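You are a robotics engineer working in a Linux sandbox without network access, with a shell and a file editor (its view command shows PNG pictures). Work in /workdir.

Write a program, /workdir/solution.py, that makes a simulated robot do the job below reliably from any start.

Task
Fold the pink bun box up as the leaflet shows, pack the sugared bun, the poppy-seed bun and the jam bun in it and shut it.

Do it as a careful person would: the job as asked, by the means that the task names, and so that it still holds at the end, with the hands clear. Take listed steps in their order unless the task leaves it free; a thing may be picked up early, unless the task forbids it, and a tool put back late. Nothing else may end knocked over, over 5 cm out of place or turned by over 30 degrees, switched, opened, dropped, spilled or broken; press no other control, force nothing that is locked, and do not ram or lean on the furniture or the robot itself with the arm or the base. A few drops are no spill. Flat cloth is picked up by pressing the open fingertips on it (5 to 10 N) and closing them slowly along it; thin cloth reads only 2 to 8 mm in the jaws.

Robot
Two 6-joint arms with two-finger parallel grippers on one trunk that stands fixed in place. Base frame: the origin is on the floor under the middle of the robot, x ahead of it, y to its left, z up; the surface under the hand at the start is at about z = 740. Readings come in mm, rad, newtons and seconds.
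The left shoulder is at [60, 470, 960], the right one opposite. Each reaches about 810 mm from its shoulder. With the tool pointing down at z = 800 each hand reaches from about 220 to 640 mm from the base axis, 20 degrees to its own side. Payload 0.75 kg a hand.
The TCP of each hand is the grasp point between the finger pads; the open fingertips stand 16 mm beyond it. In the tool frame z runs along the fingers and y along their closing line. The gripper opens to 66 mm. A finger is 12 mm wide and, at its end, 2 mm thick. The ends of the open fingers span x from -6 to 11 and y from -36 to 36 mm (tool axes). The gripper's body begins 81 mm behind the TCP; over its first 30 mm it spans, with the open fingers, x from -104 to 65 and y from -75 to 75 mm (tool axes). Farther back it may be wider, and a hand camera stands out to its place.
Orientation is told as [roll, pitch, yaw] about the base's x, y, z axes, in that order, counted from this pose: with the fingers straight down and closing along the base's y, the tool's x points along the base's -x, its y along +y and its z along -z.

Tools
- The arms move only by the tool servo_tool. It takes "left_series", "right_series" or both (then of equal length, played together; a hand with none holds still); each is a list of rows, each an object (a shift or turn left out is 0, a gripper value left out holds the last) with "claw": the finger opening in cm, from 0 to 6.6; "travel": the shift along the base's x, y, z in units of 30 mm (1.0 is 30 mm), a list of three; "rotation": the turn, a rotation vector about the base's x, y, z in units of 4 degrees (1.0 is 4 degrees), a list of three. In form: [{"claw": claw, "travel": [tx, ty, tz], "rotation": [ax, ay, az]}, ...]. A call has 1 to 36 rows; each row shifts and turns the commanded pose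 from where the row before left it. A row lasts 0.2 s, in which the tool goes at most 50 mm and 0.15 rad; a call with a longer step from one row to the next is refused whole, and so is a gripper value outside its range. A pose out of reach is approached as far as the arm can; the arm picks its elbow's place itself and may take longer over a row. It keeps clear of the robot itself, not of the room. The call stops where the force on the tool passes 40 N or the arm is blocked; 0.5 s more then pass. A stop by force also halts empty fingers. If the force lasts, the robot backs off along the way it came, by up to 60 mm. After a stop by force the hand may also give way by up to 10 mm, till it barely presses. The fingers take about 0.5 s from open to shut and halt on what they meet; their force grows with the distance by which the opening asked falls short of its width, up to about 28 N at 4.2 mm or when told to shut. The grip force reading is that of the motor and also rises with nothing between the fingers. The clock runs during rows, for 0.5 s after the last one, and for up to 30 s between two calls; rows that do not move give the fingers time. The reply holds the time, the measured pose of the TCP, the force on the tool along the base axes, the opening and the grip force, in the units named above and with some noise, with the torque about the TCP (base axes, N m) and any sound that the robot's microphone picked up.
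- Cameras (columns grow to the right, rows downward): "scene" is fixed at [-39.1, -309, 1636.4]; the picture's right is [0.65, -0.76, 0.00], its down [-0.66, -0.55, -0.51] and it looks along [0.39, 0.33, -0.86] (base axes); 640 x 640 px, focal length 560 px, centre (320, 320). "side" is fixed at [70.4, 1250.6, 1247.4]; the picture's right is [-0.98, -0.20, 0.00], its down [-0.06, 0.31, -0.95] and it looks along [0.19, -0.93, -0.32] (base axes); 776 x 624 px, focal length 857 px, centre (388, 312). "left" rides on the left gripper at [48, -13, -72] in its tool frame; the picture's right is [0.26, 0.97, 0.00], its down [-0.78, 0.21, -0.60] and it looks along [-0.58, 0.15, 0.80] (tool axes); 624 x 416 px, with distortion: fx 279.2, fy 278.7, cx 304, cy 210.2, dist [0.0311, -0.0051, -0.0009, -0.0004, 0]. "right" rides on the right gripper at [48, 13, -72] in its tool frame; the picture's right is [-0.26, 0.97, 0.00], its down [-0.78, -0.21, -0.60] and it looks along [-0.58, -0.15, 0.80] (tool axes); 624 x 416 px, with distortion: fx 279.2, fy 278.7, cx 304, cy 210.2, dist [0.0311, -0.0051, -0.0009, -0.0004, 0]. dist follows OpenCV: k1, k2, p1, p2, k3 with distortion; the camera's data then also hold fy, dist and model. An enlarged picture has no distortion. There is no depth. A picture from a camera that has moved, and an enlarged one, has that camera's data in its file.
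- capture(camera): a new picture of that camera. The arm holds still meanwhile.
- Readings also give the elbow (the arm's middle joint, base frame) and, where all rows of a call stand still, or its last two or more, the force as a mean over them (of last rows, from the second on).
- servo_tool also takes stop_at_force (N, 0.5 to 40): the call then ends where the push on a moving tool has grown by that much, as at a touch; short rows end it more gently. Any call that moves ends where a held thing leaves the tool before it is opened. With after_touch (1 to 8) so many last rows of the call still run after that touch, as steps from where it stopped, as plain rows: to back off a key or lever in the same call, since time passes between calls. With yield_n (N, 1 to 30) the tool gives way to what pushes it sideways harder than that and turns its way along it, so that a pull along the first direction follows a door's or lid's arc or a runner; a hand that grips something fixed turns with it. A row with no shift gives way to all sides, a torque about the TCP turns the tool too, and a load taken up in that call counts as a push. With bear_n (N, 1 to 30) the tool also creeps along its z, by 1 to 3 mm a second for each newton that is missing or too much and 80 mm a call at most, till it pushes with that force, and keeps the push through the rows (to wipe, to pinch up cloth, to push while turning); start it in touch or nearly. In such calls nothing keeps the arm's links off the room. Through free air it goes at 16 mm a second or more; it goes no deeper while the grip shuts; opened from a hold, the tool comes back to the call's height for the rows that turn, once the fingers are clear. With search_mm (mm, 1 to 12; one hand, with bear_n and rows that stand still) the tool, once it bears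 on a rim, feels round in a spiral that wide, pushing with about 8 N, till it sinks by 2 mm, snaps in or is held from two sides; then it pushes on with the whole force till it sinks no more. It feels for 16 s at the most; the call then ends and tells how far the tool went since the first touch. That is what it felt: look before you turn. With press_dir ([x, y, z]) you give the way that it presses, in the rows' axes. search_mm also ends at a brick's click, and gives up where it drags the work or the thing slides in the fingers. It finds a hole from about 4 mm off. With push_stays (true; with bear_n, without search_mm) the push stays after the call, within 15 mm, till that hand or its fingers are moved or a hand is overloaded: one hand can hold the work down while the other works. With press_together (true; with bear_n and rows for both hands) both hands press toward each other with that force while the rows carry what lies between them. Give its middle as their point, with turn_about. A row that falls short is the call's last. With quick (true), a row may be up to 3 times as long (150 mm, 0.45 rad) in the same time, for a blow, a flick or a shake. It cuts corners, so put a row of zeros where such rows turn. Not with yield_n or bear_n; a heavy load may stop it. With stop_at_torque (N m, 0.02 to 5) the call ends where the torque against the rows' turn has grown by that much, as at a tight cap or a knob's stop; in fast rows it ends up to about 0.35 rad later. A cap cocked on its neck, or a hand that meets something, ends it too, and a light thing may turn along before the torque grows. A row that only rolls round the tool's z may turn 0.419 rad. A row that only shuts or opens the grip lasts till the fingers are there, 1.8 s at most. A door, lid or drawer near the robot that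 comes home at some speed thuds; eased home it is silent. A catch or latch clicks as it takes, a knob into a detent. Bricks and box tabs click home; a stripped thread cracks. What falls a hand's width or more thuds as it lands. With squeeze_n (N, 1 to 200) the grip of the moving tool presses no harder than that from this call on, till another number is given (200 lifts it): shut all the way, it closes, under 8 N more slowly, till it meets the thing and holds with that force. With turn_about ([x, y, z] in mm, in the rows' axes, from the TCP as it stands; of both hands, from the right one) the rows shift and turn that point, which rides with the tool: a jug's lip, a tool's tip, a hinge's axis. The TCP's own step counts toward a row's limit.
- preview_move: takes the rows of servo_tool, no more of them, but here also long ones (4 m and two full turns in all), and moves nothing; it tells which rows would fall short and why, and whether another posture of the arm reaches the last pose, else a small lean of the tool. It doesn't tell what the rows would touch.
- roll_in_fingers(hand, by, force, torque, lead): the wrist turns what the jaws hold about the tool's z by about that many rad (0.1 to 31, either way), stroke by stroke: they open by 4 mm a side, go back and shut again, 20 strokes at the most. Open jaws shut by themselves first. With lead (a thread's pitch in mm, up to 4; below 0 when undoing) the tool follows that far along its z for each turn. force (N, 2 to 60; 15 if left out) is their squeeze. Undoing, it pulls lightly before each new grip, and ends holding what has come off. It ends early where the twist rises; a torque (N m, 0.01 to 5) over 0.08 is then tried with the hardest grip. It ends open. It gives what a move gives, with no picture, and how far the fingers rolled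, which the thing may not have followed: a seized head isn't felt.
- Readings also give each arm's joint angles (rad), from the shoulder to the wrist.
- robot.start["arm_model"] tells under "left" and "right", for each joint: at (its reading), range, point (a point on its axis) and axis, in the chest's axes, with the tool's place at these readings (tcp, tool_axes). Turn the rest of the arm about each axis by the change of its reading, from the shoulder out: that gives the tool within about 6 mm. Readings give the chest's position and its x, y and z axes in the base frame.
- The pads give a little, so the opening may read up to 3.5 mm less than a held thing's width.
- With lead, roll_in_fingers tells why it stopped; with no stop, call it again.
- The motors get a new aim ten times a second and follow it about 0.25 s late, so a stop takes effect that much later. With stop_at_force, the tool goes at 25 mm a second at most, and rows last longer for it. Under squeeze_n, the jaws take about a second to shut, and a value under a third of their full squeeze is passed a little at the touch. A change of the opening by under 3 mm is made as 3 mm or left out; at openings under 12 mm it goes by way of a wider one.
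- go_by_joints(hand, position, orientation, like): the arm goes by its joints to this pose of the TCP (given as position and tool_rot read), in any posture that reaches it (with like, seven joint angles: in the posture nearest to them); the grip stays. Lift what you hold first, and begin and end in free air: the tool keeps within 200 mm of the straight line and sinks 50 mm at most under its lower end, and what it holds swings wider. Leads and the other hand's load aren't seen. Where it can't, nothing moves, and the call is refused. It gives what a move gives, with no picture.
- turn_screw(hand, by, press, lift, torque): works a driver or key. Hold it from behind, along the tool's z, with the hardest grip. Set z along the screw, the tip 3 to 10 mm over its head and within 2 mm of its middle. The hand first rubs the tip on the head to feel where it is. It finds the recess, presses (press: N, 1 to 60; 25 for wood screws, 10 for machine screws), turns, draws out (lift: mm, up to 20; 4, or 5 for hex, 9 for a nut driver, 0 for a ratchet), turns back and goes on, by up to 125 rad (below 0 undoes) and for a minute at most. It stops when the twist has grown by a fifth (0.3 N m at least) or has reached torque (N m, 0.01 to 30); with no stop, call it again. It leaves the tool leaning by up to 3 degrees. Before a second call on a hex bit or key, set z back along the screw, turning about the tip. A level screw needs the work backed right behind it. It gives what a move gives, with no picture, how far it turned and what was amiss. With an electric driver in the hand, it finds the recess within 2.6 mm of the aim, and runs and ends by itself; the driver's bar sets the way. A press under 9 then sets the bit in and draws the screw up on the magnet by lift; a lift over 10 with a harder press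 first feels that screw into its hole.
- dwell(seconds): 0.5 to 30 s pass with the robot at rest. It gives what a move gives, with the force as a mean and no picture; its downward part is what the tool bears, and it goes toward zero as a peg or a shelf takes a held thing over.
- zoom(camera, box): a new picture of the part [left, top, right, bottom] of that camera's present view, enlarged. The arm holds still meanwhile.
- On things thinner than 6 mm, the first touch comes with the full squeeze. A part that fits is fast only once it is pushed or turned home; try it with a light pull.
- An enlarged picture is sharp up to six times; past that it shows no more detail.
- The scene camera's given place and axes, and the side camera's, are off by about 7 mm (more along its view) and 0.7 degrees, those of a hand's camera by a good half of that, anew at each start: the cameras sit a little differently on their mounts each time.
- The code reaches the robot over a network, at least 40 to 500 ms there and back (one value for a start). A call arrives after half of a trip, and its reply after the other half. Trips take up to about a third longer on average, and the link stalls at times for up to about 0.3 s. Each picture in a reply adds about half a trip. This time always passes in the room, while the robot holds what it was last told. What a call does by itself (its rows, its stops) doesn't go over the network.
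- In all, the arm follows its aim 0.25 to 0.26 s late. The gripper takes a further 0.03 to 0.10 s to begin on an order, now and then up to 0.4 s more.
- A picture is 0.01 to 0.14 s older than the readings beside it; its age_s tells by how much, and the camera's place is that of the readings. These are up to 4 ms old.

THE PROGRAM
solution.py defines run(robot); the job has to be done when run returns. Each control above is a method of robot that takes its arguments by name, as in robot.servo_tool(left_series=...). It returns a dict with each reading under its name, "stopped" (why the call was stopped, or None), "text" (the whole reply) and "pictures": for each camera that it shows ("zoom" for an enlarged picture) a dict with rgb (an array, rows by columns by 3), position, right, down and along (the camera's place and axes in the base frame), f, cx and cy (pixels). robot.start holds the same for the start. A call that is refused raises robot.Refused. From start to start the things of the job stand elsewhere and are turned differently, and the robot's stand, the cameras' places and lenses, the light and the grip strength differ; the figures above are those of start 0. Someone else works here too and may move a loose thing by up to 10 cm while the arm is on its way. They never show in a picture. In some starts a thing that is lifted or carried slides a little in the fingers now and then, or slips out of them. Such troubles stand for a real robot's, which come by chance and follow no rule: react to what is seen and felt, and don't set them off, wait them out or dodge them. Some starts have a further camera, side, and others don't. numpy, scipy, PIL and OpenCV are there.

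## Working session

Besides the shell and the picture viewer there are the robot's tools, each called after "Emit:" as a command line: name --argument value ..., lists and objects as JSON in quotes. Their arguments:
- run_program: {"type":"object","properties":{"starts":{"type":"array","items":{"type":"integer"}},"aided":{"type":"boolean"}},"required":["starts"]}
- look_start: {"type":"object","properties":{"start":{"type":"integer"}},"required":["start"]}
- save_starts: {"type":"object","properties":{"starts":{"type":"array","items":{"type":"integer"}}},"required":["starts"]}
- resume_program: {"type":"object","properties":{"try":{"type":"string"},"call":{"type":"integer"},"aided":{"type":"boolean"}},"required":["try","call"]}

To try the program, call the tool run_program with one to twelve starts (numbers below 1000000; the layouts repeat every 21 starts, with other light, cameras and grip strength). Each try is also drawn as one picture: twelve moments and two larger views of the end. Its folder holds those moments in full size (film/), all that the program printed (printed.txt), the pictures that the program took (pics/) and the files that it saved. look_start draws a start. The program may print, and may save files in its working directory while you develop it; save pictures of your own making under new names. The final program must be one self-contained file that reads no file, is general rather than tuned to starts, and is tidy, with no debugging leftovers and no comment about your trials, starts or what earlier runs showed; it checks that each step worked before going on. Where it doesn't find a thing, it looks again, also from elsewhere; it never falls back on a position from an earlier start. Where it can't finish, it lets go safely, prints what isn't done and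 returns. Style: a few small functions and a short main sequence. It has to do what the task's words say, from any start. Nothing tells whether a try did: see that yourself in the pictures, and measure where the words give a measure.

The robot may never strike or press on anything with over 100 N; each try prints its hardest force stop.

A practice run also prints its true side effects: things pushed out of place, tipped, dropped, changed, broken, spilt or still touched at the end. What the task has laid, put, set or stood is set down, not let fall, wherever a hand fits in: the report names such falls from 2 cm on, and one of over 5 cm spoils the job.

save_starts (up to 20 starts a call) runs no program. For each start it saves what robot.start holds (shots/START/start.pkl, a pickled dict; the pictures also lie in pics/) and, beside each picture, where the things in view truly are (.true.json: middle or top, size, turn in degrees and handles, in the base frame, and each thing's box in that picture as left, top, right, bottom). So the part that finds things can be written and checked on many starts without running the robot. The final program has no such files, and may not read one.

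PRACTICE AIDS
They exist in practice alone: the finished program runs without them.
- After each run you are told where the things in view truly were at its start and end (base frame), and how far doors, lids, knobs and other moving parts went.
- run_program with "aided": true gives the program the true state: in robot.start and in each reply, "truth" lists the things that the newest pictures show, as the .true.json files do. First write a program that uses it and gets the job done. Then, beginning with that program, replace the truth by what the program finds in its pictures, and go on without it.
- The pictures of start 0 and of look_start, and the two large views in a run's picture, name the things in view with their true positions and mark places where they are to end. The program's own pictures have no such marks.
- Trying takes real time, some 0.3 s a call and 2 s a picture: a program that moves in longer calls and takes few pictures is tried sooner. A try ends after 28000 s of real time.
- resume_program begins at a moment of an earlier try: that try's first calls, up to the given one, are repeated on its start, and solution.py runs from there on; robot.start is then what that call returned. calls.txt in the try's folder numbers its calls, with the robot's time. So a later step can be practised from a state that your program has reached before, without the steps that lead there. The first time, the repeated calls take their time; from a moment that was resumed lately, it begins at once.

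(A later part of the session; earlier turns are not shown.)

```bash
cd /workdir; sed -n 1,62p dev/eye.py; cat dev/bun.py
```

```text
# ---------------------------------------------------------------- the box

# The blank's own frame: u runs from the front wall to the lid, v to the left.
# Each panel: parent, a point of its crease, the way it extends from there, and its outline (for v >= 0).
MIDDLE_PANELS = {
    'base': (None, (0, 0), (1, 0), [(53.5, 0), (53.5, 105.7), (-53.5, 105.7), (-53.5, 0)]),
    'front': ('base', (-53.5, 0), (-1, 0), [(-53.5, 0), (-53.5, 103.5), (-114.7, 103.5), (-114.7, 10.6), (-111, 9.9),
                                            (-107.3, 7.5), (-104.9, 4), (-104.1, 0)]),
    'back': ('base', (53.5, 0), (1, 0), [(115.4, 0), (115.4, 103.5), (53.5, 103.5), (53.5, 0)]),
    'lid': ('back', (115.4, 0), (1, 0), [(220, 0), (220, 98), (115.4, 98), (115.4, 0)]),
    'tuck': ('lid', (220, 0), (1, 0), [(276, 0), (276, 73), (274.4, 80.5), (269.5, 87), (262.5, 91.3), (255, 93),
                                       (220, 93), (220, 0)]),
}
SIDE_PANELS = {
    'wing': ('lid', 98, [(215, 98), (195.5, 150.6), (162.3, 150.6), (149, 142.6), (137.5, 133.5), (128.2, 123.5),
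                         (121.8, 113.5), (118.9, 106), (117, 98)]),
    'back ear': ('back', 103.5, [(113.4, 103.5), (112, 126.5), (97.5, 151.8), (61, 151.8), (55.3, 148.5), (55.3, 103.5)]),
    'front ear': ('front', 103.5, [(-55.3, 103.5), (-55.3, 148.5), (-61, 151.8), (-97.5, 151.8), (-112, 126.5),
                                   (-113.4, 103.5)]),
    'outer': ('base', 105.7, [(53.8, 105.7), (53.8, 167.8), (-53.8, 167.8), (-53.8, 105.7)]),
    'top': ('outer', 167.8, [(51, 167.8), (51, 172.9), (-51, 172.9), (-51, 167.8)]),
    'inner': ('top', 172.9, [(50.8, 172.9), (48, 231), (38, 231), (36.5, 232.8), (20, 232.8), (18, 231), (-18, 231),
                             (-20, 232.8), (-36.5, 232.8), (-38, 231), (-48, 231), (-50.8, 172.9)]),
}
SIDES = {'left': 1, 'right': -1}
CARD = 1.8


def panel_table():
    panels = {name: (parent, vec(*at, 0), vec(*out, 0), np.array(half + [(u, -v) for u, v in half[-2:0:-1]], float))
              for name, (parent, at, out, half) in MIDDLE_PANELS.items()}
    for side, s in SIDES.items():
        for name, (parent, v, outline) in SIDE_PANELS.items():
            parent = parent if parent in MIDDLE_PANELS else f'{side} {parent}'
            panels[f'{side} {name}'] = parent, vec(0, v * s, 0), vec(0, s, 0), (np.array(outline) * [1, s])[::s]
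    return panels


PANELS = panel_table()
NAMES = list(PANELS)
CREASES = NAMES[1:]


def outline_samples(spacing=4.0):
    """Points along all panels' outlines: their panel, place and outward direction."""
    samples = []
    for index, (_, _, _, outline) in enumerate(PANELS.values()):
        for a, b in zip(outline, np.roll(outline, -1, 0)):
            count = max(1, int(np.linalg.norm(b - a) / spacing))
            out = unit(vec(b[1] - a[1], a[0] - b[0], 0))
            samples += [(index, np.r_[a + (b - a) * (k + 0.5) / count, 0], out) for k in range(count)]
    return [np.array(column) for column in zip(*samples)]


def panel_masks():
    masks = np.zeros((len(PANELS), 600, 600), np.uint8)
    for mask, (_, _, _, outline) in zip(masks, PANELS.values()):
        cv2.fillPoly(mask, [np.round((outline + 300) * 8).astype(np.int32)], 1, shift=3)
    return masks.astype(bool)



BUN_RADIUS, BUN_HEIGHT, PLATTER = 25.5, 24, 10
BUN_CELL = 1.5
BUN_GRID = np.moveaxis(np.mgrid[180:760:BUN_CELL, -560:240:BUN_CELL, 0:1][..., 0], 0, -1)
NEIGHBOURS = (np.mgrid[-26:27, -26:27].T @ [1, 1j]).T * BUN_CELL


def ring(inner, outer):
    weights = np.clip(np.minimum(abs(NEIGHBOURS) - inner, outer - abs(NEIGHBOURS)) / BUN_CELL + 0.5, 0, 1)
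    return weights / weights.sum()


class Platter:
    """The oblong platter, as told by the row of buns on it."""

    def __init__(self, buns):
        self.middle = np.mean(buns, 0)
        along = np.linalg.svd(buns - self.middle)[2][0]
        self.along = along * np.sign(along[0])
        self.across = np.cross(UP, self.along)

    def gap(self, points):
        """How far the nearest of the points lies outside its edge; below zero if one lies within."""
        return (np.abs((points - self.middle) @ np.c_[self.along, self.across]) - (130, 52)).max(-1).min()


class Plan:
    """A picture laid out over the table, to find buns that stand at a given height. Each map has a value for each cell."""

    def __init__(self, picture, view, floor):
        self.picture, self.view, self.floor = picture, view, floor
        cast = np.median(picture.yellow[(picture.grey > 90) & (picture.pink < 0.1)])
        self.tan = np.clip((picture.yellow - cast - 0.05) / 0.12, 0, 1)

    def laid_out(self, image, height):
        """The image as it lies on a level above the floor, and where that level is seen."""
        points = BUN_GRID + UP * (self.floor + height)
        pixels = self.picture.project(points, self.view).astype(np.float32)
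        seen = cv2.remap(self.picture.dark, pixels, None, cv2.INTER_NEAREST, borderValue=1) == 0
        seen &= (points - self.view[0]) @ self.view[1][:, 2] > 30
        return cv2.remap(np.float32(image), pixels, None, cv2.INTER_LINEAR), np.float32(seen)

    @staticmethod
    def ring_mean(image, seen, *radii):
        """The mean of what is seen on a ring round each cell, and how much of that ring is seen."""
        total, part = (cv2.filter2D(each, -1, ring(*radii), borderType=cv2.BORDER_CONSTANT) for each in (image * seen, seen))
        return total / np.maximum(part, 0.05), part

    def rims(self):
        """From afar, a bun shows a tan rim with nothing tan round it."""
        crust, seen = self.laid_out(self.tan, BUN_HEIGHT / 2)
        rim = self.ring_mean(crust, seen, BUN_RADIUS - 3.5, BUN_RADIUS)[0]
        crust = self.laid_out(self.tan, 5)[0] * self.laid_out(self.tan, BUN_HEIGHT - 5)[0]
        close = self.ring_mean(crust, seen, BUN_RADIUS + 0.5, BUN_RADIUS + 5.5)[0]
        beyond, part = self.ring_mean(crust, seen, BUN_RADIUS + 6, BUN_RADIUS + 11)
        return np.maximum(rim - close - beyond * 2.5, 0) * np.clip(part * 3 - 1.3, 0, 1)

    def circles(self):
        """From close above, a bun shows a round outline."""
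        image, seen = self.laid_out(np.log(cv2.GaussianBlur(self.picture.colour, (0, 0), 1) + 20), BUN_HEIGHT / 2 + 3)
        slope = cv2.Sobel(image, -1, 0, 1) + 1j * cv2.Sobel(image, -1, 1, 0)
        edge = (slope ** 2).sum(2) / ((abs(slope) ** 2).sum(2) + 0.06) * seen
        circle = ring(BUN_RADIUS - 2, BUN_RADIUS + 2.5) * np.exp(2j * np.angle(NEIGHBOURS))
        return cv2.filter2D(edge.real, -1, circle.real) + cv2.filter2D(edge.imag, -1, circle.imag)

    def tops(self):
        """The buns differ by their tops: white, brown, or with a red spot."""
        brown = self.ring_mean(*self.laid_out(self.tan, BUN_HEIGHT - 1), 12, 17)[0]
        red = self.ring_mean(*self.laid_out((self.picture.pink > 0.5) & (self.tan < 0.5), BUN_HEIGHT - 1), -2, 15)[0]
        jam = np.minimum(red / 0.2, 1)
        return {'sugared': np.clip(2 - 5 * brown, 0, 2) * (1 - jam), 'poppy-seed': brown * (1 - jam), 'jam': jam}

    def best(self, fit):
        return BUN_GRID[np.unravel_index(fit.argmax(), fit.shape)] + UP * (self.floor + BUN_HEIGHT / 2)
```

```bash
cd /workdir; cat dev/rig.py
```

```text
# ---------------------------------------------------------------- moving about the box

OTHER = {'left': 'right', 'right': 'left'}
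READY = {name: vec(270, 400 * side, 1020) for name, side in SIDES.items()}
ASIDE = {name: vec(10, 700 * side, 1020) for name, side in SIDES.items()}
LOOKOUTS = {'left': [(290, 220, 1000)], 'right': [(290, -220, 1000), (430, -220, 1000), (330, -350, 1000), (270, -60, 1020)]}
# The angle at which each fold comes to rest when it has been made, and the least that will do.
RESTING = {'front': (88, 68), 'back ear': (90, 68), 'front ear': (92, 70), 'inner': (92, 65), 'outer': (30, 16),
           'wing': (96, 70), 'lid': (90, 84)}
LOCKED = 90, 78
ONE_LAYER, LID_AND_WING, DOUBLE_WALL = 0.9, 4.5, 5.5


def resting(crease):
    return RESTING[crease.removeprefix('left ').removeprefix('right ')]


class Rig:
    """The hands and the eyes, with the moves that all steps share."""

    def __init__(self, robot):
        self.robot, self.hands = robot, Hands(robot)
        self.arms, self.move, self.eyes = self.hands.arms, self.hands.move, Eyes(self.hands)
        self.platter = self.flat_place = self.packing_place = self.trouble = None
        self.locked = set()

    @property
    def box(self):
        return self.eyes.box

    def drawn_in(self, name, pose):
        """The pose, brought toward the shoulder as far as the arm needs it."""
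        arm = self.arms[name]
        inward = unit((arm.shoulder - pose.tip) * [1, 1, 0])
        return next((pose.moved(inward * far) for far in range(0, 200, 10) if arm.reaches([pose.moved(inward * far)])), pose)

    def above(self, name, pose):
        """The pose raised clear of the box's highest edge."""
        return self.drawn_in(name, pose.moved(UP * max(0, self.box.surface()[:, 2].max() + 30 - pose.tip[2])))

    def travel(self, name, pose, back=70, then=()):
        """Go to a pose from above and along the fingers, in a posture that suits the poses to follow."""
        way = [self.above(name, pose.drawn_back(back)), pose.drawn_back(back), pose]
        posture = self.arms[name].posture([*way, *then], 0)
        if posture is None:
            raise Trouble(f'the {name} hand cannot reach its work')
        self.rise(name)
        self.hands.place(name, way[0], posture)
        self.hands.settle({name: way}, step=30)

    def approach(self, name, pose, back=70, then=()):
        self.travel(name, pose, back, then)
        self.locate(name)

    def rise(self, name, claw=None):
        """Bring a hand to where it can go anywhere by its joints."""
        goal = self.arms[name].goal
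        if np.allclose(goal.tip, ASIDE[name]):
            self.hands.place(name, Pose(READY[name], DOWNWARD))
        else:
            self.move({name: self.above(name, goal).moved(claw=claw)}, step=40)

    def station(self, name, tip):
        """Take a free hand to a place high over the table, fingers down and open."""
        if not np.allclose(self.arms[name].goal.tip, tip):
            self.rise(name, 66)
            self.hands.place(name, Pose(tip, DOWNWARD))

    def let_go(self, name, claw=34, back=90):
        """Take the push off, open the fingers if they are shut, and draw them out."""
        goal = self.arms[name].goal
        if goal.push.any():
            self.move({name: goal.moved()})
        if goal.claw < 10:
            self.hands.grip(name, max(claw, self.arms[name].width + 8))
        if goal.tip[2] < self.box.surface()[:, 2].max() + 25:
            goal = self.arms[name].goal
            self.move({name: [goal.drawn_back(3), self.drawn_in(name, goal.drawn_back(back))]})

    def park(self, *names):
        """Take the hands off the box and out of the scene camera's view."""
        for name in sorted(names, key=lambda name: self.arms[name].goal.claw < 20):
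            if not np.allclose(self.arms[name].goal.tip, ASIDE[name]):
                self.let_go(name)
                self.station(name, READY[name])
                self.station(name, ASIDE[name])

    def first_in_reach(self, name, paths):
        """The index of the first of the paths that the arm can follow."""
        for index, path in enumerate(paths):
            if self.arms[name].reaches([path[0].drawn_back(70), *path]):
                return index
        raise Trouble(f'the {name} hand cannot reach its work')

    def look(self, name):
        return self.eyes.track(self.eyes.shoot(name))

    def locate(self, name):
        """Look at the box from a hand and from afar, and search for it if it is not where it was."""
        before, pictures = self.box.place, []
        for camera in (name, 'scene'):
            pictures.append(self.eyes.shoot(camera))
            if self.eyes.track(pictures[-1]):
                return
        estimate = self.eyes.state()
        self.eyes.search(pictures, 112, 40)
        if not any([self.eyes.track(picture) for picture in pictures[::-1]]):
            self.eyes.adopt(*estimate)
            raise Trouble('the box is not to be seen')
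        if (np.abs(self.box.place - before) > (15, 15, 8)).any():
            raise Trouble('the box was moved')

    def clamp(self, name, thickness):
        """Shut the fingers, and feel that they have card of the right thickness between them."""
        self.hands.grip(name, 0)
        if not thickness * 0.35 < self.arms[name].width < thickness + 2:
            raise Trouble(f'the {name} fingers miss the card')

    def stays(self, crease):
        return self.box.angles[crease] >= resting(crease)[1]

    def check(self, name, crease, rest=None):
        """See that a crease has stayed folded. What a glance finds amiss is left for a review to settle."""
        expected, least = rest or resting(crease)
        self.eyes.expect(crease, expected, 7)
        self.eyes.loosen(2, 1)
        before = self.eyes.state()
        pictures = [self.eyes.shoot(camera) for camera in (name, 'scene')]
        self.eyes.search(pictures, 8, 4, [crease])
        if not any([self.eyes.track(picture) for picture in pictures]) or self.box.angles[crease] < least:
            self.eyes.adopt(*before)
            raise Trouble(f'the {crease} does not stay folded')

    def view_from_above(self, name):
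        side = SIDES[name]
        self.station(name, vec(290, side * np.clip(side * self.box.place[1] + 120, 20, 340), 1000))
        return self.eyes.shoot(name)

    def overview(self):
        """A picture from each hand and one from afar, with nothing in the way."""
        pictures = []
        for name in SIDES:
            pictures.append(self.view_from_above(name))
            self.park(name)
        return [*pictures, self.eyes.shoot('scene')]

    def review(self, creases):
        """Find the box and some of its folds afresh."""
        pictures, before = self.overview(), self.eyes.state()
        self.eyes.search(pictures, 112, 40, creases)
        if sum([self.eyes.track(picture) for picture in pictures]) < 2:
            self.eyes.adopt(*before)
            raise Trouble('the box is not to be seen')


def survey(rig):
    """Find the blank, and look at it from several sides with each hand to learn where the hands truly are."""
    eyes = rig.eyes = Eyes(rig.hands)
    for name in SIDES:
        rig.station(name, vec(*LOOKOUTS[name][0]))
    pictures = [eyes.shoot(camera) for camera in ('left', 'right', 'scene')]
    if not all([eyes.find_fingers(picture, 66) for picture in pictures[:2]]):
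        raise Trouble('the hand cameras do not show the fingers')
    eyes.search(pictures, 256, 64)
    if not any([eyes.track(picture) for picture in pictures]):
        raise Trouble('the blank is not to be seen')
    for name in SIDES:
        rig.park(OTHER[name])
        look_around(rig, name)
    rig.platter = Platter(list(find_buns(rig, BUN_PLACES).values()))
    ahead = np.clip(rig.box.surface()[:, 0].min() + 60, 353, 360)
    rig.flat_place = roomiest(rig, [(ahead, y, 0) for y in np.linspace(176 + (ahead - 353) * 0.7, 210, 8)], ())
    rig.packing_place = roomiest(rig, [(345, 50, 0), (341, 58, 0), (338, 66, 0)], UPRIGHT)


def look_around(rig, name):
    arm, seen = rig.arms[name], 0
    rig.station(name, vec(*LOOKOUTS[name][0]))
    for x, y, height, swing, lean in ((-90, 0, 170, -25, 10), (-40, 90, 110, -60, 0), (-60, -60, 90, 3, 25),
                                      (-100, 20, 60, -25, 0), (60, 40, 130, -35, -15)):
        spot = vec(max(rig.box.place[0], 340) + x, rig.box.place[1] + y * arm.side, TABLE + height)
        out = unit((spot - arm.shoulder) * [1, 1, 0])
        views = [Pose(spot - out * back, about(np.cross(out, UP), lean + min(back / 4, 20)) @ about(UP, swing * arm.side) @ DOWNWARD, 66)
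                 for back in range(0, 400, 20)]
        view = next((view for view in views if arm.reaches([arm.goal, arm.goal.toward(view, 0.5), view])), None)
        if view:
            rig.move({name: view}, step=45, turn=8)
            seen += rig.look(name)
    if seen < 3:
        raise Trouble(f'the {name} hand does not see the blank')


UPRIGHT = ('front', 'back', 'right outer', 'right top', 'right inner', 'right front ear', 'right back ear')


def roomiest(rig, places, upright):
    """The first place at which the box keeps well clear of the platter, or else the one with the most room."""
    angles = {crease: 90 * (crease in upright) for crease in CREASES}
    return vec(*max(places, key=lambda place: min(33, rig.platter.gap(Box(place, angles).surface()))))


def pressing(box, name, u, v, swing=0):
    """The pose in which a hand presses on the flat card, leaning to its own side."""
    inward = between(-SIDES[name] * box.v, box.u, swing)
    return Pose(box.at(u, v * SIDES[name], CARD + 2.7), aim(between(-UP, inward, 33), inward), 14)


def hold(rig, name, u):
    """Press the base on the table."""
    poses = [[pressing(rig.box, name, u, *spot)] for spot in ((76, 0), (86, 0), (92, 8), (94, 18))]
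    pose, = poses[rig.first_in_reach(name, poses)]
    rig.travel(name, pose.moved(UP * 6))
    rig.move({name: pose.moved(push=-UP * 26)}, step=3)


DRAG_SPOTS = [(30, 84, 0), (30, 84, -25), (30, 84, 25), (30, 135, 0), (20, 135, 25), (0, 200, 0), (0, 200, 25), (-30, 205, 35),
              (30, 0, 0), (30, 0, -25)]


def pull_clear(rig):
    """Where the platter lies on the blank, the right hand holds it while the left pulls the blank from under it."""
    platter, box = rig.platter, rig.box
    depth = -platter.gap(box.surface())
    if depth < 10:
        return
    away = platter.across * np.sign(platter.across @ (box.origin - platter.middle))
    spot = platter.middle - away * 30 - platter.along * 42 - UP * BUN_HEIGHT / 2
    stop = Pose(spot, aim(between(-UP, away, 15), platter.along), 14)
    rig.travel('right', stop.moved(UP * 8))
    rig.move({'right': stop.moved(push=-UP * 12)}, step=3)
    paths = [[pose, pose.moved(away * (depth + 30))] for pose in (pressing(box, 'left', *spot) for spot in DRAG_SPOTS)]
    first, last = paths[rig.first_in_reach('left', paths)]
    rig.travel('left', first.moved(UP * 6), then=[last])
    rig.move({'left': [first.moved(push=-UP * 10), last.moved(push=away * 6 - UP * 10)]}, step=4)
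    rig.eyes.forget(PLACE, vec(10, 10, 6), box.place + last.tip - first.tip)
    rig.park(*SIDES)
    rig.review([])
    if platter.gap(rig.box.surface()) < 0:
        raise Trouble('the blank does not come out from under the platter')


def drag(rig, place, push=7):
    """Slide the blank to a place with a hand on either end."""
    start, spots = rig.box, {}
    for name in SIDES:
        paths = [[pressing(box, name, *spot) for box in (start, Box(place, start.angles))] for spot in DRAG_SPOTS]
        choice = rig.first_in_reach(name, paths)
        spots[name] = DRAG_SPOTS[choice]
        rig.approach(name, paths[choice][0].drawn_back(70), 0, paths[choice])

    def poses(where, height, force):
        return {name: pressing(Box(where, start.angles), name, *spot).moved(UP * height, push=-UP * force)
                for name, spot in spots.items()}

    def line():
        left, right = (arm.pose().tip for arm in rig.arms.values())
        return (left + right) / 2, np.degrees(np.arctan2(*(left - right)[1::-1]))

    start = rig.box
    rig.hands.settle(poses(start.place, 6, 0))
    rig.move(poses(start.place, 0, push), step=3)
    (middle, heading), reached, target = line(), start.place, place
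    for _ in range(3):
        way = [poses(reached + (target - reached) * k / 6, 0, push) for k in range(7)]
        pulls = {name: unit(way[-1][name].tip - way[0][name].tip) * push * 0.5 for name in spots}
        rig.move({name: [step[name].moved(push=pulls[name] - UP * push) for step in way[1:]] for name in spots}, step=8, turn=2)
        now, turn = line()[0], line()[1] - heading
        reached = np.r_[(now + about(UP, turn) @ (start.origin - middle))[:2], start.place[2] + turn]
        rig.eyes.forget(PLACE, vec(8, 8, 4), reached)
        target = target + (place - reached) * 0.8
        if (np.abs(place - reached) < (5, 5, 2)).all() or not all(
                rig.arms[name].reaches([pose]) for name, pose in poses(target, 0, 0).items()):
            break
    rig.move(poses(reached, 8, 0))
    rig.move({name: pose.drawn_back(90) for name, pose in poses(reached, 8, 0).items()})
    for name in SIDES:
        rig.locate(name)
    rig.park(*SIDES)


def wall_grip(box, wall, claw):
    """The pose in which a hand has the standing front wall or a locked side wall between its fingers."""
    if wall == 'front':
        return Pose(box.at(-53, 58, 37), aim(between(between(box.u, -UP, 91), -box.v, 33), -box.v), claw)
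    return Pose(box.at(-12, 102.8 * SIDES[wall], 42), aim(between(-UP, box.u, 15), -box.u), claw)


def take_wall(rig, name, wall, push=0):
    rig.approach(name, wall_grip(rig.box, wall, 50).drawn_back(50), 30)
    pose = wall_grip(rig.box, wall, 42)
    rig.hands.settle({name: pose})
    rig.clamp(name, ONE_LAYER if wall == 'front' else DOUBLE_WALL)
    rig.move({name: pose.moved(claw=0, push=-UP * push)})
    if wall == 'front':
        rig.eyes.expect('front', 90, 1.5)


def carry(rig, place):
    """Slide the box to a place by a wall, with the left hand if that reaches."""
    wall = min(rig.locked, default='front')
    ends = [wall_grip(box, wall, 0).drawn_back(far) for far in (80, 0) for box in (rig.box, Box(place, rig.box.angles))]
    name = 'left' if wall != 'right' or rig.arms['left'].reaches(ends) else 'right'
    take_wall(rig, name, wall)
    start = rig.box
    path = [wall_grip(Box(start.place + (place - start.place) * k / 4, start.angles), wall, 0) for k in range(1, 5)]
    rig.hands.settle({name: path}, step=10, turn=3)
    rig.eyes.forget(PLACE, vec(4, 4, 3), place)
    rig.let_go(name, 40, 70)
    rig.locate(name)
    rig.park(name)


def arrange(rig, slide, place, within):
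    """Bring the box to a working place, unless it is near enough. After trouble it has to be nearer."""
    for share in (0.5 if rig.trouble else 1, 1, 1, 1, 1):
        if (np.abs(rig.box.place - place) < vec(*within) * share).all():
            return
        slide(rig, place)
    raise Trouble('the box does not slide into place')
```

```bash
cd /workdir; cat dev/ops.py
```

```text
# ---------------------------------------------------------------- folding

# For each flap that lies on the table: where its edge is taken, which way the hand's bulk faces, how far it is rocked.
EDGES = {'left back ear': ((79, 151.8), vec(1, 0, 0), 38), 'right back ear': ((79, -151.8), vec(1, 0, 0), 38),
         'right inner': ((-28, -232.8), vec(1, 0, 0), 35), 'front': ((-114.7, 22), vec(0, 1, 0), 28),
         'left inner': ((-6, 231), vec(-1, 0, 0), 30)}


def pinch_path(box, crease, tilt):
    """One pad finds a flat flap's edge while the other fingertip presses on the card; then the hand rocks back."""
    edge, bulk, top = EDGES[crease]
    out, bulk = box.R @ PANELS[crease][2], box.R @ bulk

    def tilted(angle):
        return between(out, UP, angle) * 33, aim(between(-UP, out, angle), bulk)

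    def finding(angle, gap, height=0, down=0, inward=0):
        half, R = tilted(angle)
        return Pose(box.at(*edge, height) + out * gap - half, R, 66, -UP * down - out * inward)

    def rocking(angle):
        half, R = tilted(angle)
        return Pose(box.at(*edge, CARD) - out * 67 + half, R, 52, -UP * 22)

    return ([finding(-4, 4, 12), finding(-4, 4, 5), finding(-4, 3, 0, 3), finding(-4, -1, 0, 3, 2),
             finding(tilt, -1, 0, 3, 1), finding(tilt, -1, 0, 22)],
            [rocking(angle) for angle in np.arange(tilt + 0.5, 3, 0.5)], [rocking(angle) for angle in np.linspace(6, top, 5)])


def raised(box, crease):
    return box.angles[crease] > 0.3 * EDGES[crease][2] - 2


def pinch_up(rig, crease):
    """Raise a flap's edge off the table, unless it stands off it already."""
    arm, top = rig.arms['left'], EDGES[crease][2]
    for tilt in (-1.2, -0.6, -1.8, -1.2):
        if raised(rig.box, crease):
            return
        rig.approach('left', pinch_path(rig.box, crease, tilt)[0][0], 25)
        find, lift, rock = pinch_path(rig.box, crease, tilt)
        rig.hands.settle({'left': find[1]})
        rig.move({'left': find[2:]}, step=2)
        rig.hands.grip('left', 52, 6)
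        rig.move({'left': lift}, may_stop=True)
        held = arm.width > 56
        if held:
            rig.move({'left': rock}, turn=4, may_stop=True, squeeze_n=12)
            rig.hands.wait(2)
        rig.move({'left': arm.goal.moved(push=-UP * 5)}, may_stop=True)
        rig.hands.grip('left', 66)
        rig.move({'left': [arm.goal.moved(UP * 8 + rig.box.R @ PANELS[crease][2] * 8), find[0].moved(UP * 40)]})
        rig.eyes.expect(crease, held * (top * 0.55 - 4), 6)
        rig.eyes.loosen(4, 2)
        rig.locate('left')
    if not raised(rig.box, crease):
        raise Trouble(f'the {crease} does not come up')


def sweep_path(box, crease, end, leans, pitch):
    """One pad takes a flap's raised edge along and lays the flap over."""
    (_, at, out, _), (edge, bulk, _) = PANELS[crease], EDGES[crease]
    length, start = (vec(*edge, 0) - at) @ out, min(box.angles[crease] * 0.75, 45)
    hinge, out, bulk = box.at(*(edge - out[:2] * length), CARD / 2), box.R @ out, box.R @ bulk
    below = min((length * sind(start) - 0.5) / sind(84 - leans[0]), 0.3 * length)

    def pad(angle, gap=0, press=0, height=0):
        lean = np.interp(angle, (50, 178), leans)
        R = aim(between(between(-UP, -out, lean), bulk, pitch), bulk)
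        outer, along = R[:, 1] * np.sign(R[:, 1] @ out), between(out, UP, angle)
        depth = np.interp(angle, (50 - leans[0], 80 - leans[0], 178), (below, 0.3 * length, 0.42 * length))
        point = hinge + along * length - between(out, UP, max(angle, 84 - lean)) * depth + out * gap
        point[2] = max(point[2], TABLE + 4.9 * abs(R[2, 0]) + 2.3 * abs(outer[2]) + CARD * 2 * angle / 180) + height
        claw = np.interp(angle, (90, 140), (66, 36))
        return Pose(point - outer * claw / 2, R, claw, -along * press)

    return [pad(start, 13, 0, 10), pad(start, 12)] + [pad(a, 0, np.interp(a, (40, 70), (3, 0))) for a in np.linspace(start, end, 14)]


SWEEP_LEANS = (((2, 2), 0), ((2, 30), 0), ((14, 30), 0), ((14, 30), 20), ((20, 45), 22), ((28, 48), 30))


def sweep_over(rig, name, crease, end, seconds, options):
    """Fold a flap far over while the other hand holds the base, so that it springs back to upright."""
    pinch_up(rig, crease)
    rig.park(name)
    hold(rig, OTHER[name], 26)
    choice = options[rig.first_in_reach(name, [sweep_path(rig.box, crease, end, *option) for option in options])]
    path = sweep_path(rig.box, crease, end, *choice)
    rig.approach(name, path[0], then=path)
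    path = sweep_path(rig.box, crease, end, *choice)
    rig.hands.settle({name: path[1]})
    rig.move({name: path[2:]}, step=8)
    rig.hands.wait(seconds)
    rig.move({name: [pose.moved(UP * 3) for pose in path[:6:-1]] + [path[6].moved(UP * 50)]}, step=15)


def straddle(leading, trailing, R):
    """The pose with one pad at a point, and the other so far from it along the closing line (a vector)."""
    return Pose(leading + trailing / 2, R, np.linalg.norm(trailing))


def roll_path(hinge, out, inward, fingers, bulk, radius):
    """One finger sweeps a standing flap round its crease while the other backs the panel that bears it."""
    R = aim(fingers, bulk)
    path = []
    for angle in (-55, -20, 10, 40, 70, 100, 125, 145, 160, 168):
        point = between(out, inward, angle) * np.interp(angle, (100, 160), (radius, 29))
        behind = np.interp(angle, (100, 160, 176), (14, 4, 1))
        path.append(straddle(hinge + point, -inward * max(point @ inward + behind, 2), R))
    return path


def ear_path(box, side, lean):
    out, front = box.v * SIDES[side], box.turns[NAMES.index('front')]
    return roll_path(box.on('front', -53.5 - 28, 103.5 * SIDES[side]), out, front[:, 2], between(front[:, 0], -out, lean), -out, 29)


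def roll_ear(rig, side):
    lean = (28, 38)[rig.first_in_reach(side, [ear_path(rig.box, side, lean) for lean in (28, 38)])]
    rig.approach(side, ear_path(rig.box, side, lean)[0].drawn_back(45))
    path = ear_path(rig.box, side, lean)
    rig.hands.settle({side: path[0]})
    rig.move({side: path[1:]}, step=10)
    rig.move({side: [path[-1].moved(rig.box.u * 20, 66), path[-1].moved(rig.box.u * 20 + UP * 60, 66)]})
    rig.check(side, f'{side} front ear')


def crank_pose(box, angle):
    """The jaws hold the left back ear and carry it round the back wall's crease, pressing the box on the table."""
    point = box.folded({'back': angle, 'left back ear': 90}).on('left back ear', 53.5 + 9, 103.5 + 40)
    R = aim(between(-UP, box.u, np.interp(angle, (0, 56, 75), (-32, 24, 26))), -box.u)
    down, back = np.interp(angle, (0, 8, 30, 60), (12, 22, 12, 9)), np.interp(angle, (0, 8, 30), (0, 4, 0))
    return Pose(point, R, 0, -UP * down - box.u * back)


def raise_back(rig):
    """Stand the back wall up and keep it so."""
    start = max(rig.box.angles['back'], 0)
    rig.approach('left', crank_pose(rig.box, start).moved(UP * 45, 50), 15)
    box, angle = rig.box, 89
    path = [crank_pose(box, a) for a in np.linspace(start, angle, 12)]
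    rig.hands.settle({'left': [path[0].moved(UP * 30, 36), path[0].moved(claw=30)]})
    rig.clamp('left', ONE_LAYER)
    rig.move({'left': path}, step=4)
    rig.clamp('left', ONE_LAYER)
    rig.eyes.expect('left back ear', 90, 3)
    rig.eyes.expect('back', 85, 6)
    rig.eyes.loosen(5, 3)
    for _ in range(2):
        if not rig.look('scene'):
            rig.eyes.track(rig.view_from_above('right'))
        short = np.clip(89.5 - rig.box.angles['back'], -6, 10)
        if abs(short) < 1.2:
            return
        angle += short
        rig.move({'left': crank_pose(box, angle)})
        rig.eyes.expect('back', 89, 2)
        rig.eyes.loosen(1.5, 1)
    rig.look('scene')


# The outer fingertip (outward from the side wall's crease, height), the opening's pitch, and the push down.
INNER_SWEEP = [(138, 16, 0, 0), (137, 3, 0, 0), (125, 3, 0, 0), (121, 15, 0, 0), (114, 30, 3, 0), (99, 45, 6, 0), (83, 49, 8, 0),
               (68, 48, 12, 0), (51, 43, 16, 0), (39, 31, 18, 0), (33, 17, 18, 0), (31, 7, 18, 2)]


def inner_path(box, side):
    out = box.v * SIDES[side]
    return [Pose(box.at(6, 105.7 * SIDES[side], height) + out * far, aim(between(between(-UP, -out, 25), box.u, pitch), box.u),
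                 0, -UP * down) for far, height, pitch, down in INNER_SWEEP]


def crease_inner(rig, side):
    """Lay the inner wall over, so that it stays standing."""
    path = inner_path(rig.box, side)
    rig.approach(side, path[0].moved(UP * 60, 66), 30, path)
    path = inner_path(rig.box, side)
    rig.hands.settle({side: [path[0].moved(UP * 30), path[1]]})
    rig.move({side: path[2:]}, step=8, turn=4)
    rig.hands.wait(5)
    rig.move({side: [pose.moved() for pose in path[-2:5:-1]] + [path[6].moved(UP * 50, 66)]}, step=12)
    rig.eyes.expect(f'{side} top', 9, 2)
    rig.check(side, f'{side} inner')


def wall_pose(box, side, finger, u, far, height, lean, roll, yaw=0, down=0, inward=0):
    """The open hand comes from outside a side wall, with the corner of its upper (1) or lower (-1) finger at a point."""
    out = box.v * SIDES[side]
    ahead, along = between(-out, box.u, yaw), between(box.u, out, yaw)
    above = between(ahead, UP, lean)
    bulk = between(along, above, roll)
    corner = between(above, -along, roll) * 33 - bulk * 4.9 * min(roll / 20, 1)
    point = box.at(u, 105.7 * SIDES[side], height) + out * far
    return Pose(point - corner * finger, aim(between(-UP, ahead, lean), bulk), 66, -UP * down - out * inward)


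def crease_outer(rig, side):
    """Wedge a fingertip under the outer wall's end and lift it once, so that it stays off the table."""
    def pose(angle, radius, press=0, down=0):
        far, height = radius * cosd(angle), level + radius * sind(angle)
        return wall_pose(rig.box, side, -1, 6, far, height, 38, 0, 0, down + press * sind(angle), press * cosd(angle))

    level = 1.3
    rig.approach(side, pose(0, 78).moved(UP * 75), 10)
    rig.hands.settle({side: [pose(0, 76).moved(UP * 25), pose(0, 74).moved(UP * 3)]})
    rig.move({side: pose(0, 73, 0, 4)}, step=2)
    level += rig.arms[side].pose().tip[2] - pose(0, 73).tip[2]
    rig.move({side: [pose(0, 72, 3, 2), pose(0, 66, 5, 2)]}, step=1.5)
    rig.move({side: [pose(2, 66, 5), pose(6, 66, 5), pose(12, 66, 4)]}, step=2)
    rig.move({side: [pose(angle, 64, 3) for angle in range(22, 80, 11)]}, step=6)
    rig.hands.wait(1)
    rig.move({side: [pose(60, 66), pose(40, 72), pose(25, 85), pose(25, 85).moved(UP * 75)]}, step=12)
    rig.check(side, f'{side} outer')


# The outer wall's angle, the lower fingertip's distance from its crease, the hand's lean and roll.
WALL_RISE = [(18, 85, 54, 0), (18, 58, 54, 0), (30, 55, 57, 0), (40, 55, 57, 5), (50, 53, 57, 18), (60, 51, 60, 30),
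             (70, 48, 64, 40), (80, 46, 67, 48), (90, 45, 70, 53)]


def rise_path(box, side):
    return [wall_pose(box, side, -1, 18, along * cosd(angle) + sind(angle), CARD / 2 + along * sind(angle) - cosd(angle), lean, roll)
            for angle, along, lean, roll in WALL_RISE]


# The upper fingertip's place (outward from the crease, height), the hand's yaw, its push down and inward.
TOP_TOUCH = [(-8, 68, -1, 0, 0), (-8, 65, 0, 6, 0)]
TOP_BEND = [(-9, 65, 7, 12, 1), (-10, 64, 9, 17, 3), (-12, 63, 10, 20, 4), (-13, 62, 10, 24, 3), (-13, 61, 10, 28, 2)]
TOP_KEEP = [(-13, 63, 7, 14, 2), (-12, 64, 3, 9, 1)]
TOP_AFRESH = [(-11, 66, 2, 0, 0), (-11, 70, 2, 0, 0), (-11, 65, 2, 2, 0), (-11, 64, 2, 7, 1)]
TOP_LOCK = [(-11, 63, 4, 15, 3), (-12, 62, 7, 21, 3), (-12, 62, 9, 25, 2), (-13, 61, 10, 29, 1), (-13, 61, 10, 33, 1),
            (-13, 61, 10, 37, 1)]


def top_path(box, side, rows):
    """The upper finger's edge presses on the wall's top while the lower finger backs the wall."""
    return [wall_pose(box, side, 1, -38, far, height, 65, 60, *rest) for far, height, *rest in rows]


def home_path(box, side):
    """From inside the box, the shut fingers swing the inner wall down against the ears."""
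    out = box.v * SIDES[side]
    R = aim(between(between(-UP, out, 40), box.u, 15), -box.u)
    return [Pose(box.at(17, 105.7 * SIDES[side], height) + out * far, R, 0, out * push) for far, height, push in
            ((-52, 90, 0), (-48, 64, 0), (-42, 42, 0), (-30, 26, 1), (-22, 20, 0), (-14, 14, 1), (-7, 12, 3), (-4, 12, 4))]


def raise_wall(rig, side):
    """Stand the outer wall up and bend its top over the ears."""
    path = rise_path(rig.box, side)
    rig.approach(side, path[0].drawn_back(30).moved(UP * 30), 20, path + top_path(rig.box, side, TOP_BEND))
    path = rise_path(rig.box, side)
    rig.hands.settle({side: path[:2]}, step=10)
    rig.move({side: path[2:]}, step=6, turn=4)
    rig.move({side: top_path(rig.box, side, TOP_TOUCH + TOP_BEND)}, step=3, turn=4)
    rig.move({side: top_path(rig.box, side, TOP_KEEP)}, step=3)
    rig.eyes.expect(f'{side} outer', 88, 3)


def press_home(rig, side, path):
    """Press on the wall's top and on the inner wall until its tabs click into the base."""
    far, box = OTHER[side], rig.box
    rig.hands.clicked = False
    for _ in range(2):
        if rig.arms[far].lag() > 8:
            return
        rig.move({side: top_path(box, side, TOP_AFRESH)}, step=3)
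        rig.move({far: path[5:]}, step=3)
        for pose, pusher in zip(top_path(box, side, TOP_LOCK), (7, 7, 6, 5, 5, 5)):
            rig.move({side: pose, far: path[pusher]}, step=3, may_stop=True, stop_at_force=40)
            rig.hands.wait(1.5)
            if rig.hands.clicked or max(arm.lag() for arm in rig.arms.values()) > 12:
                return
        rig.move({far: path[4], side: top_path(box, side, TOP_KEEP[-1:])}, step=5)


def note_locked(rig, side):
    rig.locked.add(side)
    for crease in ('outer', 'top', 'inner', 'back ear', 'front ear'):
        rig.eyes.expect(f'{side} {crease}', 90, 1)
    rig.eyes.expect('front', 90, 1)
    rig.eyes.expect('back', 87, 2)


def lock_wall(rig, side):
    far, inward = OTHER[side], -rig.box.v * SIDES[side]
    raise_wall(rig, side)
    rig.let_go(far)
    path = home_path(rig.box, side)
    rig.travel(far, path[0], 40, path)
    rig.move({far: path[1:5]}, step=6)
    press_home(rig, side, path)
    pusher, presser = rig.arms[far].goal.moved(inward * 25 + UP * 10), rig.arms[side].goal
    rig.move({far: [pusher, pusher.drawn_back(90), pusher.drawn_back(95).moved(claw=34)]})
    rig.move({side: [presser.moved(), presser.moved(UP * 15), presser.moved(UP * 15).drawn_back(60)]}, step=8)
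    if not rig.hands.clicked:
        for crease, angle in (('outer', 52), ('top', 33), ('inner', 80)):
            rig.eyes.expect(f'{side} {crease}', angle, 8)
        raise Trouble(f'the {side} wall does not click home')
    note_locked(rig, side)
    rig.eyes.loosen(5, 3)
    rig.check(far, f'{side} outer', LOCKED)
```

```bash
cd /workdir; cat dev/lid.py dev/main.py
```

```text
# ---------------------------------------------------------------- packing

# Each bun's place in the box, with the hand's pitch and its lean away from the nearer side wall.
BUN_PLACES = {'sugared': (15, 56, 18, 16), 'poppy-seed': (15, -56, 18, -15), 'jam': (-3, 0, 12, 3)}
BUN_DEPTH = 6


def find_buns(rig, wanted):
    """Look over the table from one place after another until the wanted buns have been seen."""
    found = {}
    for tip in LOOKOUTS['right']:
        rig.station('right', vec(*tip))
        for camera in ('right', 'scene'):
            picture = rig.eyes.shoot(camera)
            plan = Plan(picture, rig.eyes.view(picture), TABLE + PLATTER)
            rims = plan.rims()
            for kind, top in plan.tops().items():
                if (rims * top).max() > 0.4:
                    found.setdefault(kind, plan.best(rims * top))
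            if all(kind in found for kind in wanted):
                return found
    raise Trouble('a bun is not to be seen')


def see_bun(rig, kind, centre):
    """Where the bun is, seen from close above, or None if it is not about there."""
    picture = rig.eyes.shoot('right')
    plan = Plan(picture, rig.eyes.view(picture), centre[2] - BUN_HEIGHT / 2)
    fit = plan.circles() * (plan.tops()[kind] > 0.3) * (np.linalg.norm(BUN_GRID[..., :2] - centre[:2], axis=2) < 30)
    return plan.best(fit) if fit.max() > 0.5 else None


def bun_pose(centre, ahead, pitch, lean=0):
    R = aim(between(between(-UP, np.cross(UP, ahead), lean), ahead, pitch), -ahead)
    return Pose(centre + R[:, 2] * BUN_DEPTH, R, 66)


def bun_route(box, kind, grasp):
    """From a grasp, low over the table and round the lid's wing, to the bun's place in the box."""
    u, v, pitch, lean = BUN_PLACES[kind]
    tilt = np.hypot(lean, pitch - np.degrees(np.arccos(-grasp.R[2, 2])))
    down = bun_pose(box.at(u, v, CARD + BUN_HEIGHT / 2 + 1 + 18 * sind(tilt)), vec(1, 0, 0), pitch, lean)
    lifted = grasp.moved(UP * 12).drawn_back(28)
    aside = lifted.moved((0, min(0, box.origin[1] - 250 - lifted.tip[1]), 0))
    over = [Pose(tip, down.R) for tip in (box.origin + (25, -250, 50), box.origin + (-8, -175, 88), box.at(u - 16, v, 88))]
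    route = [grasp.moved(UP * 12), lifted, aside, *over, down.drawn_back(50), down.drawn_back(14), down]
    return [pose.moved(claw=0) for pose in route]


def choose_grasp(rig, kind, buns):
    """Where the box has to stand, and the hand's heading and pitch, for the most room round a bun."""
    rim = np.array([between(vec(24, 0, 0), vec(0, 24, 0), angle) + UP * 6 for angle in range(0, 360, 20)])
    others = [centre + rim for other, centre in buns.items() if other != kind]
    box, options = Box(rig.packing_place, rig.box.angles), []
    for shift in (0, 130):
        walls = box.surface() + vec(0, shift, 0)
        for yaw, pitch in product(range(-70, 36, 15), (5, 12, 18, 25, 32, 38)):
            grasp = bun_pose(buns[kind], about(UP, yaw)[:, 0], pitch)
            path = [grasp, *bun_route(box, kind, grasp)]
            near = [grasp, grasp.drawn_back(80), *(path[2].toward(path[3], part) for part in (0, 0.3, 0.6))]
            room = min(min(pose.clearance(walls) - 6, pose.clearance(np.vstack([walls, *others])), 10) for pose in near)
            merit = room - abs(pitch - BUN_PLACES[kind][2]) / 5 - abs(yaw - 10) / 40 - shift / 40
            options.append((merit, path, box.place + (0, shift, 0), (about(UP, yaw)[:, 0], pitch)))
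    options.sort(key=lambda option: -option[0])
    return options[rig.first_in_reach('right', (option[1] for option in options))][2:]


def set_down(rig, pose):
    """Lower the bun until it stands, open the fingers a little and draw them out."""
    arm = rig.arms['right']
    rig.move({'right': pose}, step=3)
    rig.hands.grip('right', min(arm.width + 10, 66))
    rig.move({'right': [arm.goal.drawn_back(25), arm.goal.drawn_back(70).moved(UP * 15)]}, step=10)


def deliver(rig, kind, grasp):
    """Carry the gripped bun into the box; if the box is not as it should be, take it back."""
    way = bun_route(Box(rig.packing_place, rig.box.angles), kind, grasp)[:4]
    rig.move({'right': way}, step=15, turn=5)
    try:
        arrange(rig, carry, rig.packing_place, (10, 10, 5))
        way += bun_route(rig.box, kind, grasp)[4:6]
        rig.move({'right': way[4:]}, step=15, turn=5)
        rig.locate('right')
    except Trouble:
        rig.move({'right': way[::-1]}, step=15, turn=5)
        set_down(rig, grasp.moved(claw=0))
        raise
    route = bun_route(rig.box, kind, grasp)
    rig.hands.settle({'right': route[5:-1]}, step=10)
    set_down(rig, route[-1])


def pack_bun(rig, kind):
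    buns, arm = find_buns(rig, [kind]), rig.arms['right']
    if (np.abs((buns[kind] - rig.box.origin) @ rig.box.R)[:2] < (40, 90)).all():
        return
    if rig.platter.gap(buns[kind]) > 15:
        buns[kind] -= UP * PLATTER
    place, hand = choose_grasp(rig, kind, buns)
    arrange(rig, carry, place, (8, 8, 4))
    grasp = bun_pose(buns[kind], *hand)
    rig.travel('right', grasp.drawn_back(50).moved(UP * 10), 20, bun_route(Box(rig.packing_place, rig.box.angles), kind, grasp))
    centre = see_bun(rig, kind, buns[kind])
    if centre is None:
        raise Trouble(f'the {kind} bun was moved')
    grasp = bun_pose(centre, *hand)
    rig.hands.settle({'right': [grasp.drawn_back(35), grasp]}, step=10)
    rig.hands.grip('right', 0, 3.5)
    rig.hands.wait(1)
    if arm.width < 38:
        raise Trouble(f'the {kind} bun is not in the fingers')
    deliver(rig, kind, grasp)
    rig.move({'right': arm.goal.moved(claw=66)})
    packed = see_bun(rig, kind, rig.box.at(*BUN_PLACES[kind][:2], CARD + BUN_HEIGHT / 2))
    rig.move({'right': Pose(rig.box.at(-18, -190, 110), arm.goal.R)}, step=35)
    if packed is None:
        raise Trouble(f'the {kind} bun is not in the box')


# ---------------------------------------------------------------- shutting

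LID_BACK, LID_TILT = -6, 52
# The lid's and the tuck's angles while the tuck is led in behind the front wall.
TUCK_IN = [(LID_TILT, angle) for angle in (*range(0, 114, 14), 118)] + [(56, 118), (60, 118), (64, 116), (68, 112)]


def wing_path(box, side):
    out, lid = box.v * SIDES[side], box.turns[NAMES.index('lid')]
    hinge = box.on('lid', 115.4 + 70, 98 * SIDES[side])
    return roll_path(hinge, out, lid[:, 2], between(-lid[:, 0], -out, 80), lid[:, 0], 42)


def lid_clamp(box, side, angle, along=70, across=70, off=2):
    """The jaws have the lid between them, coming from one side."""
    box = box.folded({'lid': angle})
    return Pose(box.on('lid', 115.4 + along, across * SIDES[side], off), wing_path(box, side)[0].R, 0)


def roll_wing(rig, side):
    path = wing_path(rig.box, side)
    rig.approach(side, path[0].drawn_back(45), 20, path + [lid_clamp(rig.box, side, angle) for angle in (0, 30, 60)])
    path = wing_path(rig.box, side)
    rig.hands.settle({side: path[0]})
    rig.move({side: path[1:]}, step=10)


def take_right_wing(rig, lid, push):
    """Lay the right wing against the lid and keep both in the jaws."""
    roll_wing(rig, 'right')
    rig.clamp('right', LID_AND_WING)
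    rig.move({'right': lid_clamp(rig.box, 'right', lid).moved(push=-UP * push)})
    rig.eyes.expect('right wing', 172, 2)


def fold_wings(rig):
    """Each hand steadies the lid while the other folds a wing. The right hand keeps its hold."""
    def steady(angle):
        return lid_clamp(rig.box, 'left', angle, 92, 84, 0)

    rig.approach('left', steady(rig.box.angles['lid']).drawn_back(85).moved(claw=50), 20, wing_path(rig.box, 'left'))
    rig.hands.settle({'left': steady(rig.box.angles['lid']).moved(claw=40)})
    rig.clamp('left', ONE_LAYER)
    rig.move({'left': [steady(LID_BACK), steady(LID_BACK).moved(push=-UP * 6)]}, step=5)
    rig.eyes.expect('lid', LID_BACK, 3)
    take_right_wing(rig, LID_BACK, 6)
    rig.let_go('left', 40, 85)
    roll_wing(rig, 'left')
    rig.hands.wait(4)
    goal, box = rig.arms['left'].goal, rig.box
    rig.move({'left': [goal.moved(-box.u * 15, 50), *(goal.moved(box.v * far - box.u * 24, 66) for far in (20, 90))]}, step=10)
    rig.check('left', 'left wing')


def tuck_pose(box, lid, tuck, gap=0):
    """The shut fingers touch the tuck's outer face."""
    box, R = box.folded({'lid': lid, 'tuck': tuck}), aim(between(-UP, box.u, 11), -box.u)
    normal = -box.turns[NAMES.index('tuck')][:, 2]
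    return Pose(box.on('tuck', 220 + 38, -10, -CARD / 2 - gap - 4.9 * abs(normal @ R[:, 0])), R, 0, -normal * tuck / 50)


def lead_tuck_in(rig):
    """The right hand brings the lid down while the left bends the tuck in behind the front wall and takes the lid over."""
    box = rig.box
    rig.move({'right': [lid_clamp(box, 'right', angle) for angle in np.linspace(box.angles['lid'], LID_TILT, 5)]}, step=8, turn=4)
    rig.eyes.expect('lid', LID_TILT - 1, 3)
    rig.eyes.expect('back', 91, 1)
    rig.eyes.loosen(6, 3)
    rig.approach('left', tuck_pose(box, LID_TILT, 0, 25).moved(UP * 20), 20, [tuck_pose(box, *row) for row in TUCK_IN])
    box = rig.box
    for lid, tuck in TUCK_IN:
        pose = tuck_pose(box, lid, tuck)
        rig.move({'left': pose, 'right': lid_clamp(box, 'right', lid).moved(push=-pose.push)}, step=8, turn=4)
    rig.move({'left': [pose.moved(-box.u * 15), pose.moved(UP * 60 - box.u * 25), lid_press(box, lid, 50)],
              'right': rig.arms['right'].goal.moved()}, step=12)
    rig.eyes.expect('lid', lid - 1, 3)
    rig.eyes.expect('tuck', 105, 5)
    rig.eyes.loosen(8, 4)
    rig.locate('left')
    rig.move({'left': lid_press(rig.box, rig.box.angles['lid'], 1)}, step=8)
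    rig.hands.grip('right', 12)
    rig.move({'right': rig.arms['right'].goal.drawn_back(90)}, step=8)


def lid_press(box, lid, gap=0, push=0):
    box, R = box.folded({'lid': lid}), aim(between(-UP, box.u, 11), -box.u)
    return Pose(box.on('lid', 115.4 + 88, 0, -CARD / 2 - gap), R, 0, -UP * push)


def press_lid(rig):
    """The left hand presses the lid shut."""
    box = rig.box
    for lid, push in ((72, 0), (78, 1), (84, 2), (89, 3), (90, 5), (90, 8)):
        rig.move({'left': lid_press(box, lid, 0, push)}, step=4)
    rig.hands.wait(10)
    rig.move({'left': [lid_press(box, 90, 5), lid_press(box, 90, 80), lid_press(box, 90, 90).moved(claw=66)]}, step=10)
    rig.hands.wait(5)
    for crease in ('tuck', 'left wing', 'right wing'):
        rig.eyes.expect(crease, 92, 1)
    rig.eyes.loosen(4, 2)
    rig.check('left', 'lid')


# ---------------------------------------------------------------- the job

FIRST_EDGES = ['right inner', 'right back ear', 'front', 'left back ear']


def lift_edges(rig):
    pull_clear(rig)
    for crease in FIRST_EDGES:
        if not raised(rig.box, crease):
            arrange(rig, drag, rig.flat_place, (6, 6, 3) if crease == FIRST_EDGES[0] else (15, 30, 8))
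            pinch_up(rig, crease)


def fold_front(rig):
    if not rig.stays('front'):
        arrange(rig, drag, rig.flat_place, (25, 30, 12))
        sweep_over(rig, 'left', 'front', 158, 8, SWEEP_LEANS)
        for side in SIDES:
            rig.eyes.expect(f'{side} front ear', -12, 3)
        rig.check('left', 'front')


def steady_box(rig, side):
    """Put the box where the work on one of its sides can be done; the left side is worked with the right wall held."""
    if side == 'right':
        arrange(rig, carry, np.maximum(rig.flat_place, (360, 196, 0)), (17, 14, 6))
    else:
        arrange(rig, carry, rig.packing_place, (12, 12, 6))
        take_wall(rig, 'right', 'right', 18)


def fold_back_ear(rig, side):
    if not rig.stays(f'{side} back ear'):
        steady_box(rig, 'right')
        sweep_over(rig, side, f'{side} back ear', 163, 1, SWEEP_LEANS[2:])
        rig.check(side, f'{side} back ear')


def fold_front_ear(rig, side):
    if not rig.stays(f'{side} front ear'):
        steady_box(rig, side)
        if side == 'right':
            take_wall(rig, 'left', 'front', 10)
        roll_ear(rig, side)


def crease_side(rig, side):
    steady_box(rig, side)
    pinch_up(rig, f'{side} inner')
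    if side == 'right':
        hold(rig, 'left', 8)
    if not rig.stays(f'{side} inner'):
        crease_inner(rig, side)
    if not rig.stays(f'{side} outer'):
        crease_outer(rig, side)


def close_side(rig, side):
    if side not in rig.locked or rig.box.angles[f'{side} outer'] < LOCKED[1]:
        rig.locked.discard(side)
        steady_box(rig, side)
        if side == 'right':
            raise_back(rig)
        lock_wall(rig, side)
    note_locked(rig, side)


def shut_lid(rig):
    if rig.box.angles['lid'] < 20:
        arrange(rig, carry, rig.packing_place, (15, 15, 7))
    if rig.box.angles['lid'] < 60:
        if rig.stays('left wing'):
            take_right_wing(rig, rig.box.angles['lid'], 0)
        else:
            fold_wings(rig)
        lead_tuck_in(rig)
    elif rig.stays('lid'):
        return
    else:
        rig.approach('left', lid_press(rig.box, rig.box.angles['lid'], 40), 20)
    press_lid(rig)


def steps():
    """Each step: what it does, how, and the creases that it works on."""
    yield 'find the blank and the buns', survey, None
    yield 'lift the edges of the flaps', lift_edges, FIRST_EDGES
    yield 'fold the front wall up', fold_front, ['front']
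    for side in SIDES:
        yield f'fold the {side} back ear in', partial(fold_back_ear, side=side), [f'{side} back ear']
    for side, also in (('right', ['back']), ('left', [])):
        wall = [f'{side} outer', f'{side} inner']
        yield f'fold the {side} front ear in', partial(fold_front_ear, side=side), [f'{side} front ear']
        yield f'crease the {side} side', partial(crease_side, side=side), wall
        yield f'lock the {side} wall', partial(close_side, side=side), [*also, *wall, f'{side} top']
    for kind in BUN_PLACES:
        yield f'pack the {kind} bun', partial(pack_bun, kind=kind), []
    yield 'shut the lid', shut_lid, ['lid', 'tuck', 'left wing', 'right wing']


def withdraw(rig):
    """Get both hands clear, whatever they were doing."""
    for name in (*SIDES, *SIDES):
        try:
            rig.park(name)
        except (Trouble, rig.robot.Refused):
            continue


def attempt(rig, step, creases):
    """Do a step; after trouble, withdraw, look at the box afresh and try again. Tells whether it worked."""
    rig.trouble = None
    for _ in range(5):
        try:
            if rig.trouble and creases is not None:
                rig.review(creases)
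            step(rig)
            rig.park(*SIDES)
            return True
        except (Trouble, rig.robot.Refused) as trouble:
            rig.trouble = trouble
            withdraw(rig)
    return False


def run(robot):
    rig, job = Rig(robot), list(steps())
    for index, (_, step, creases) in enumerate(job):
        if not attempt(rig, step, creases):
            print(f'Stopped: {rig.trouble}. Not done: ' + ', '.join(text for text, *_ in job[index:]) + '.')
            return
    print('The box is folded, packed and shut.')
```

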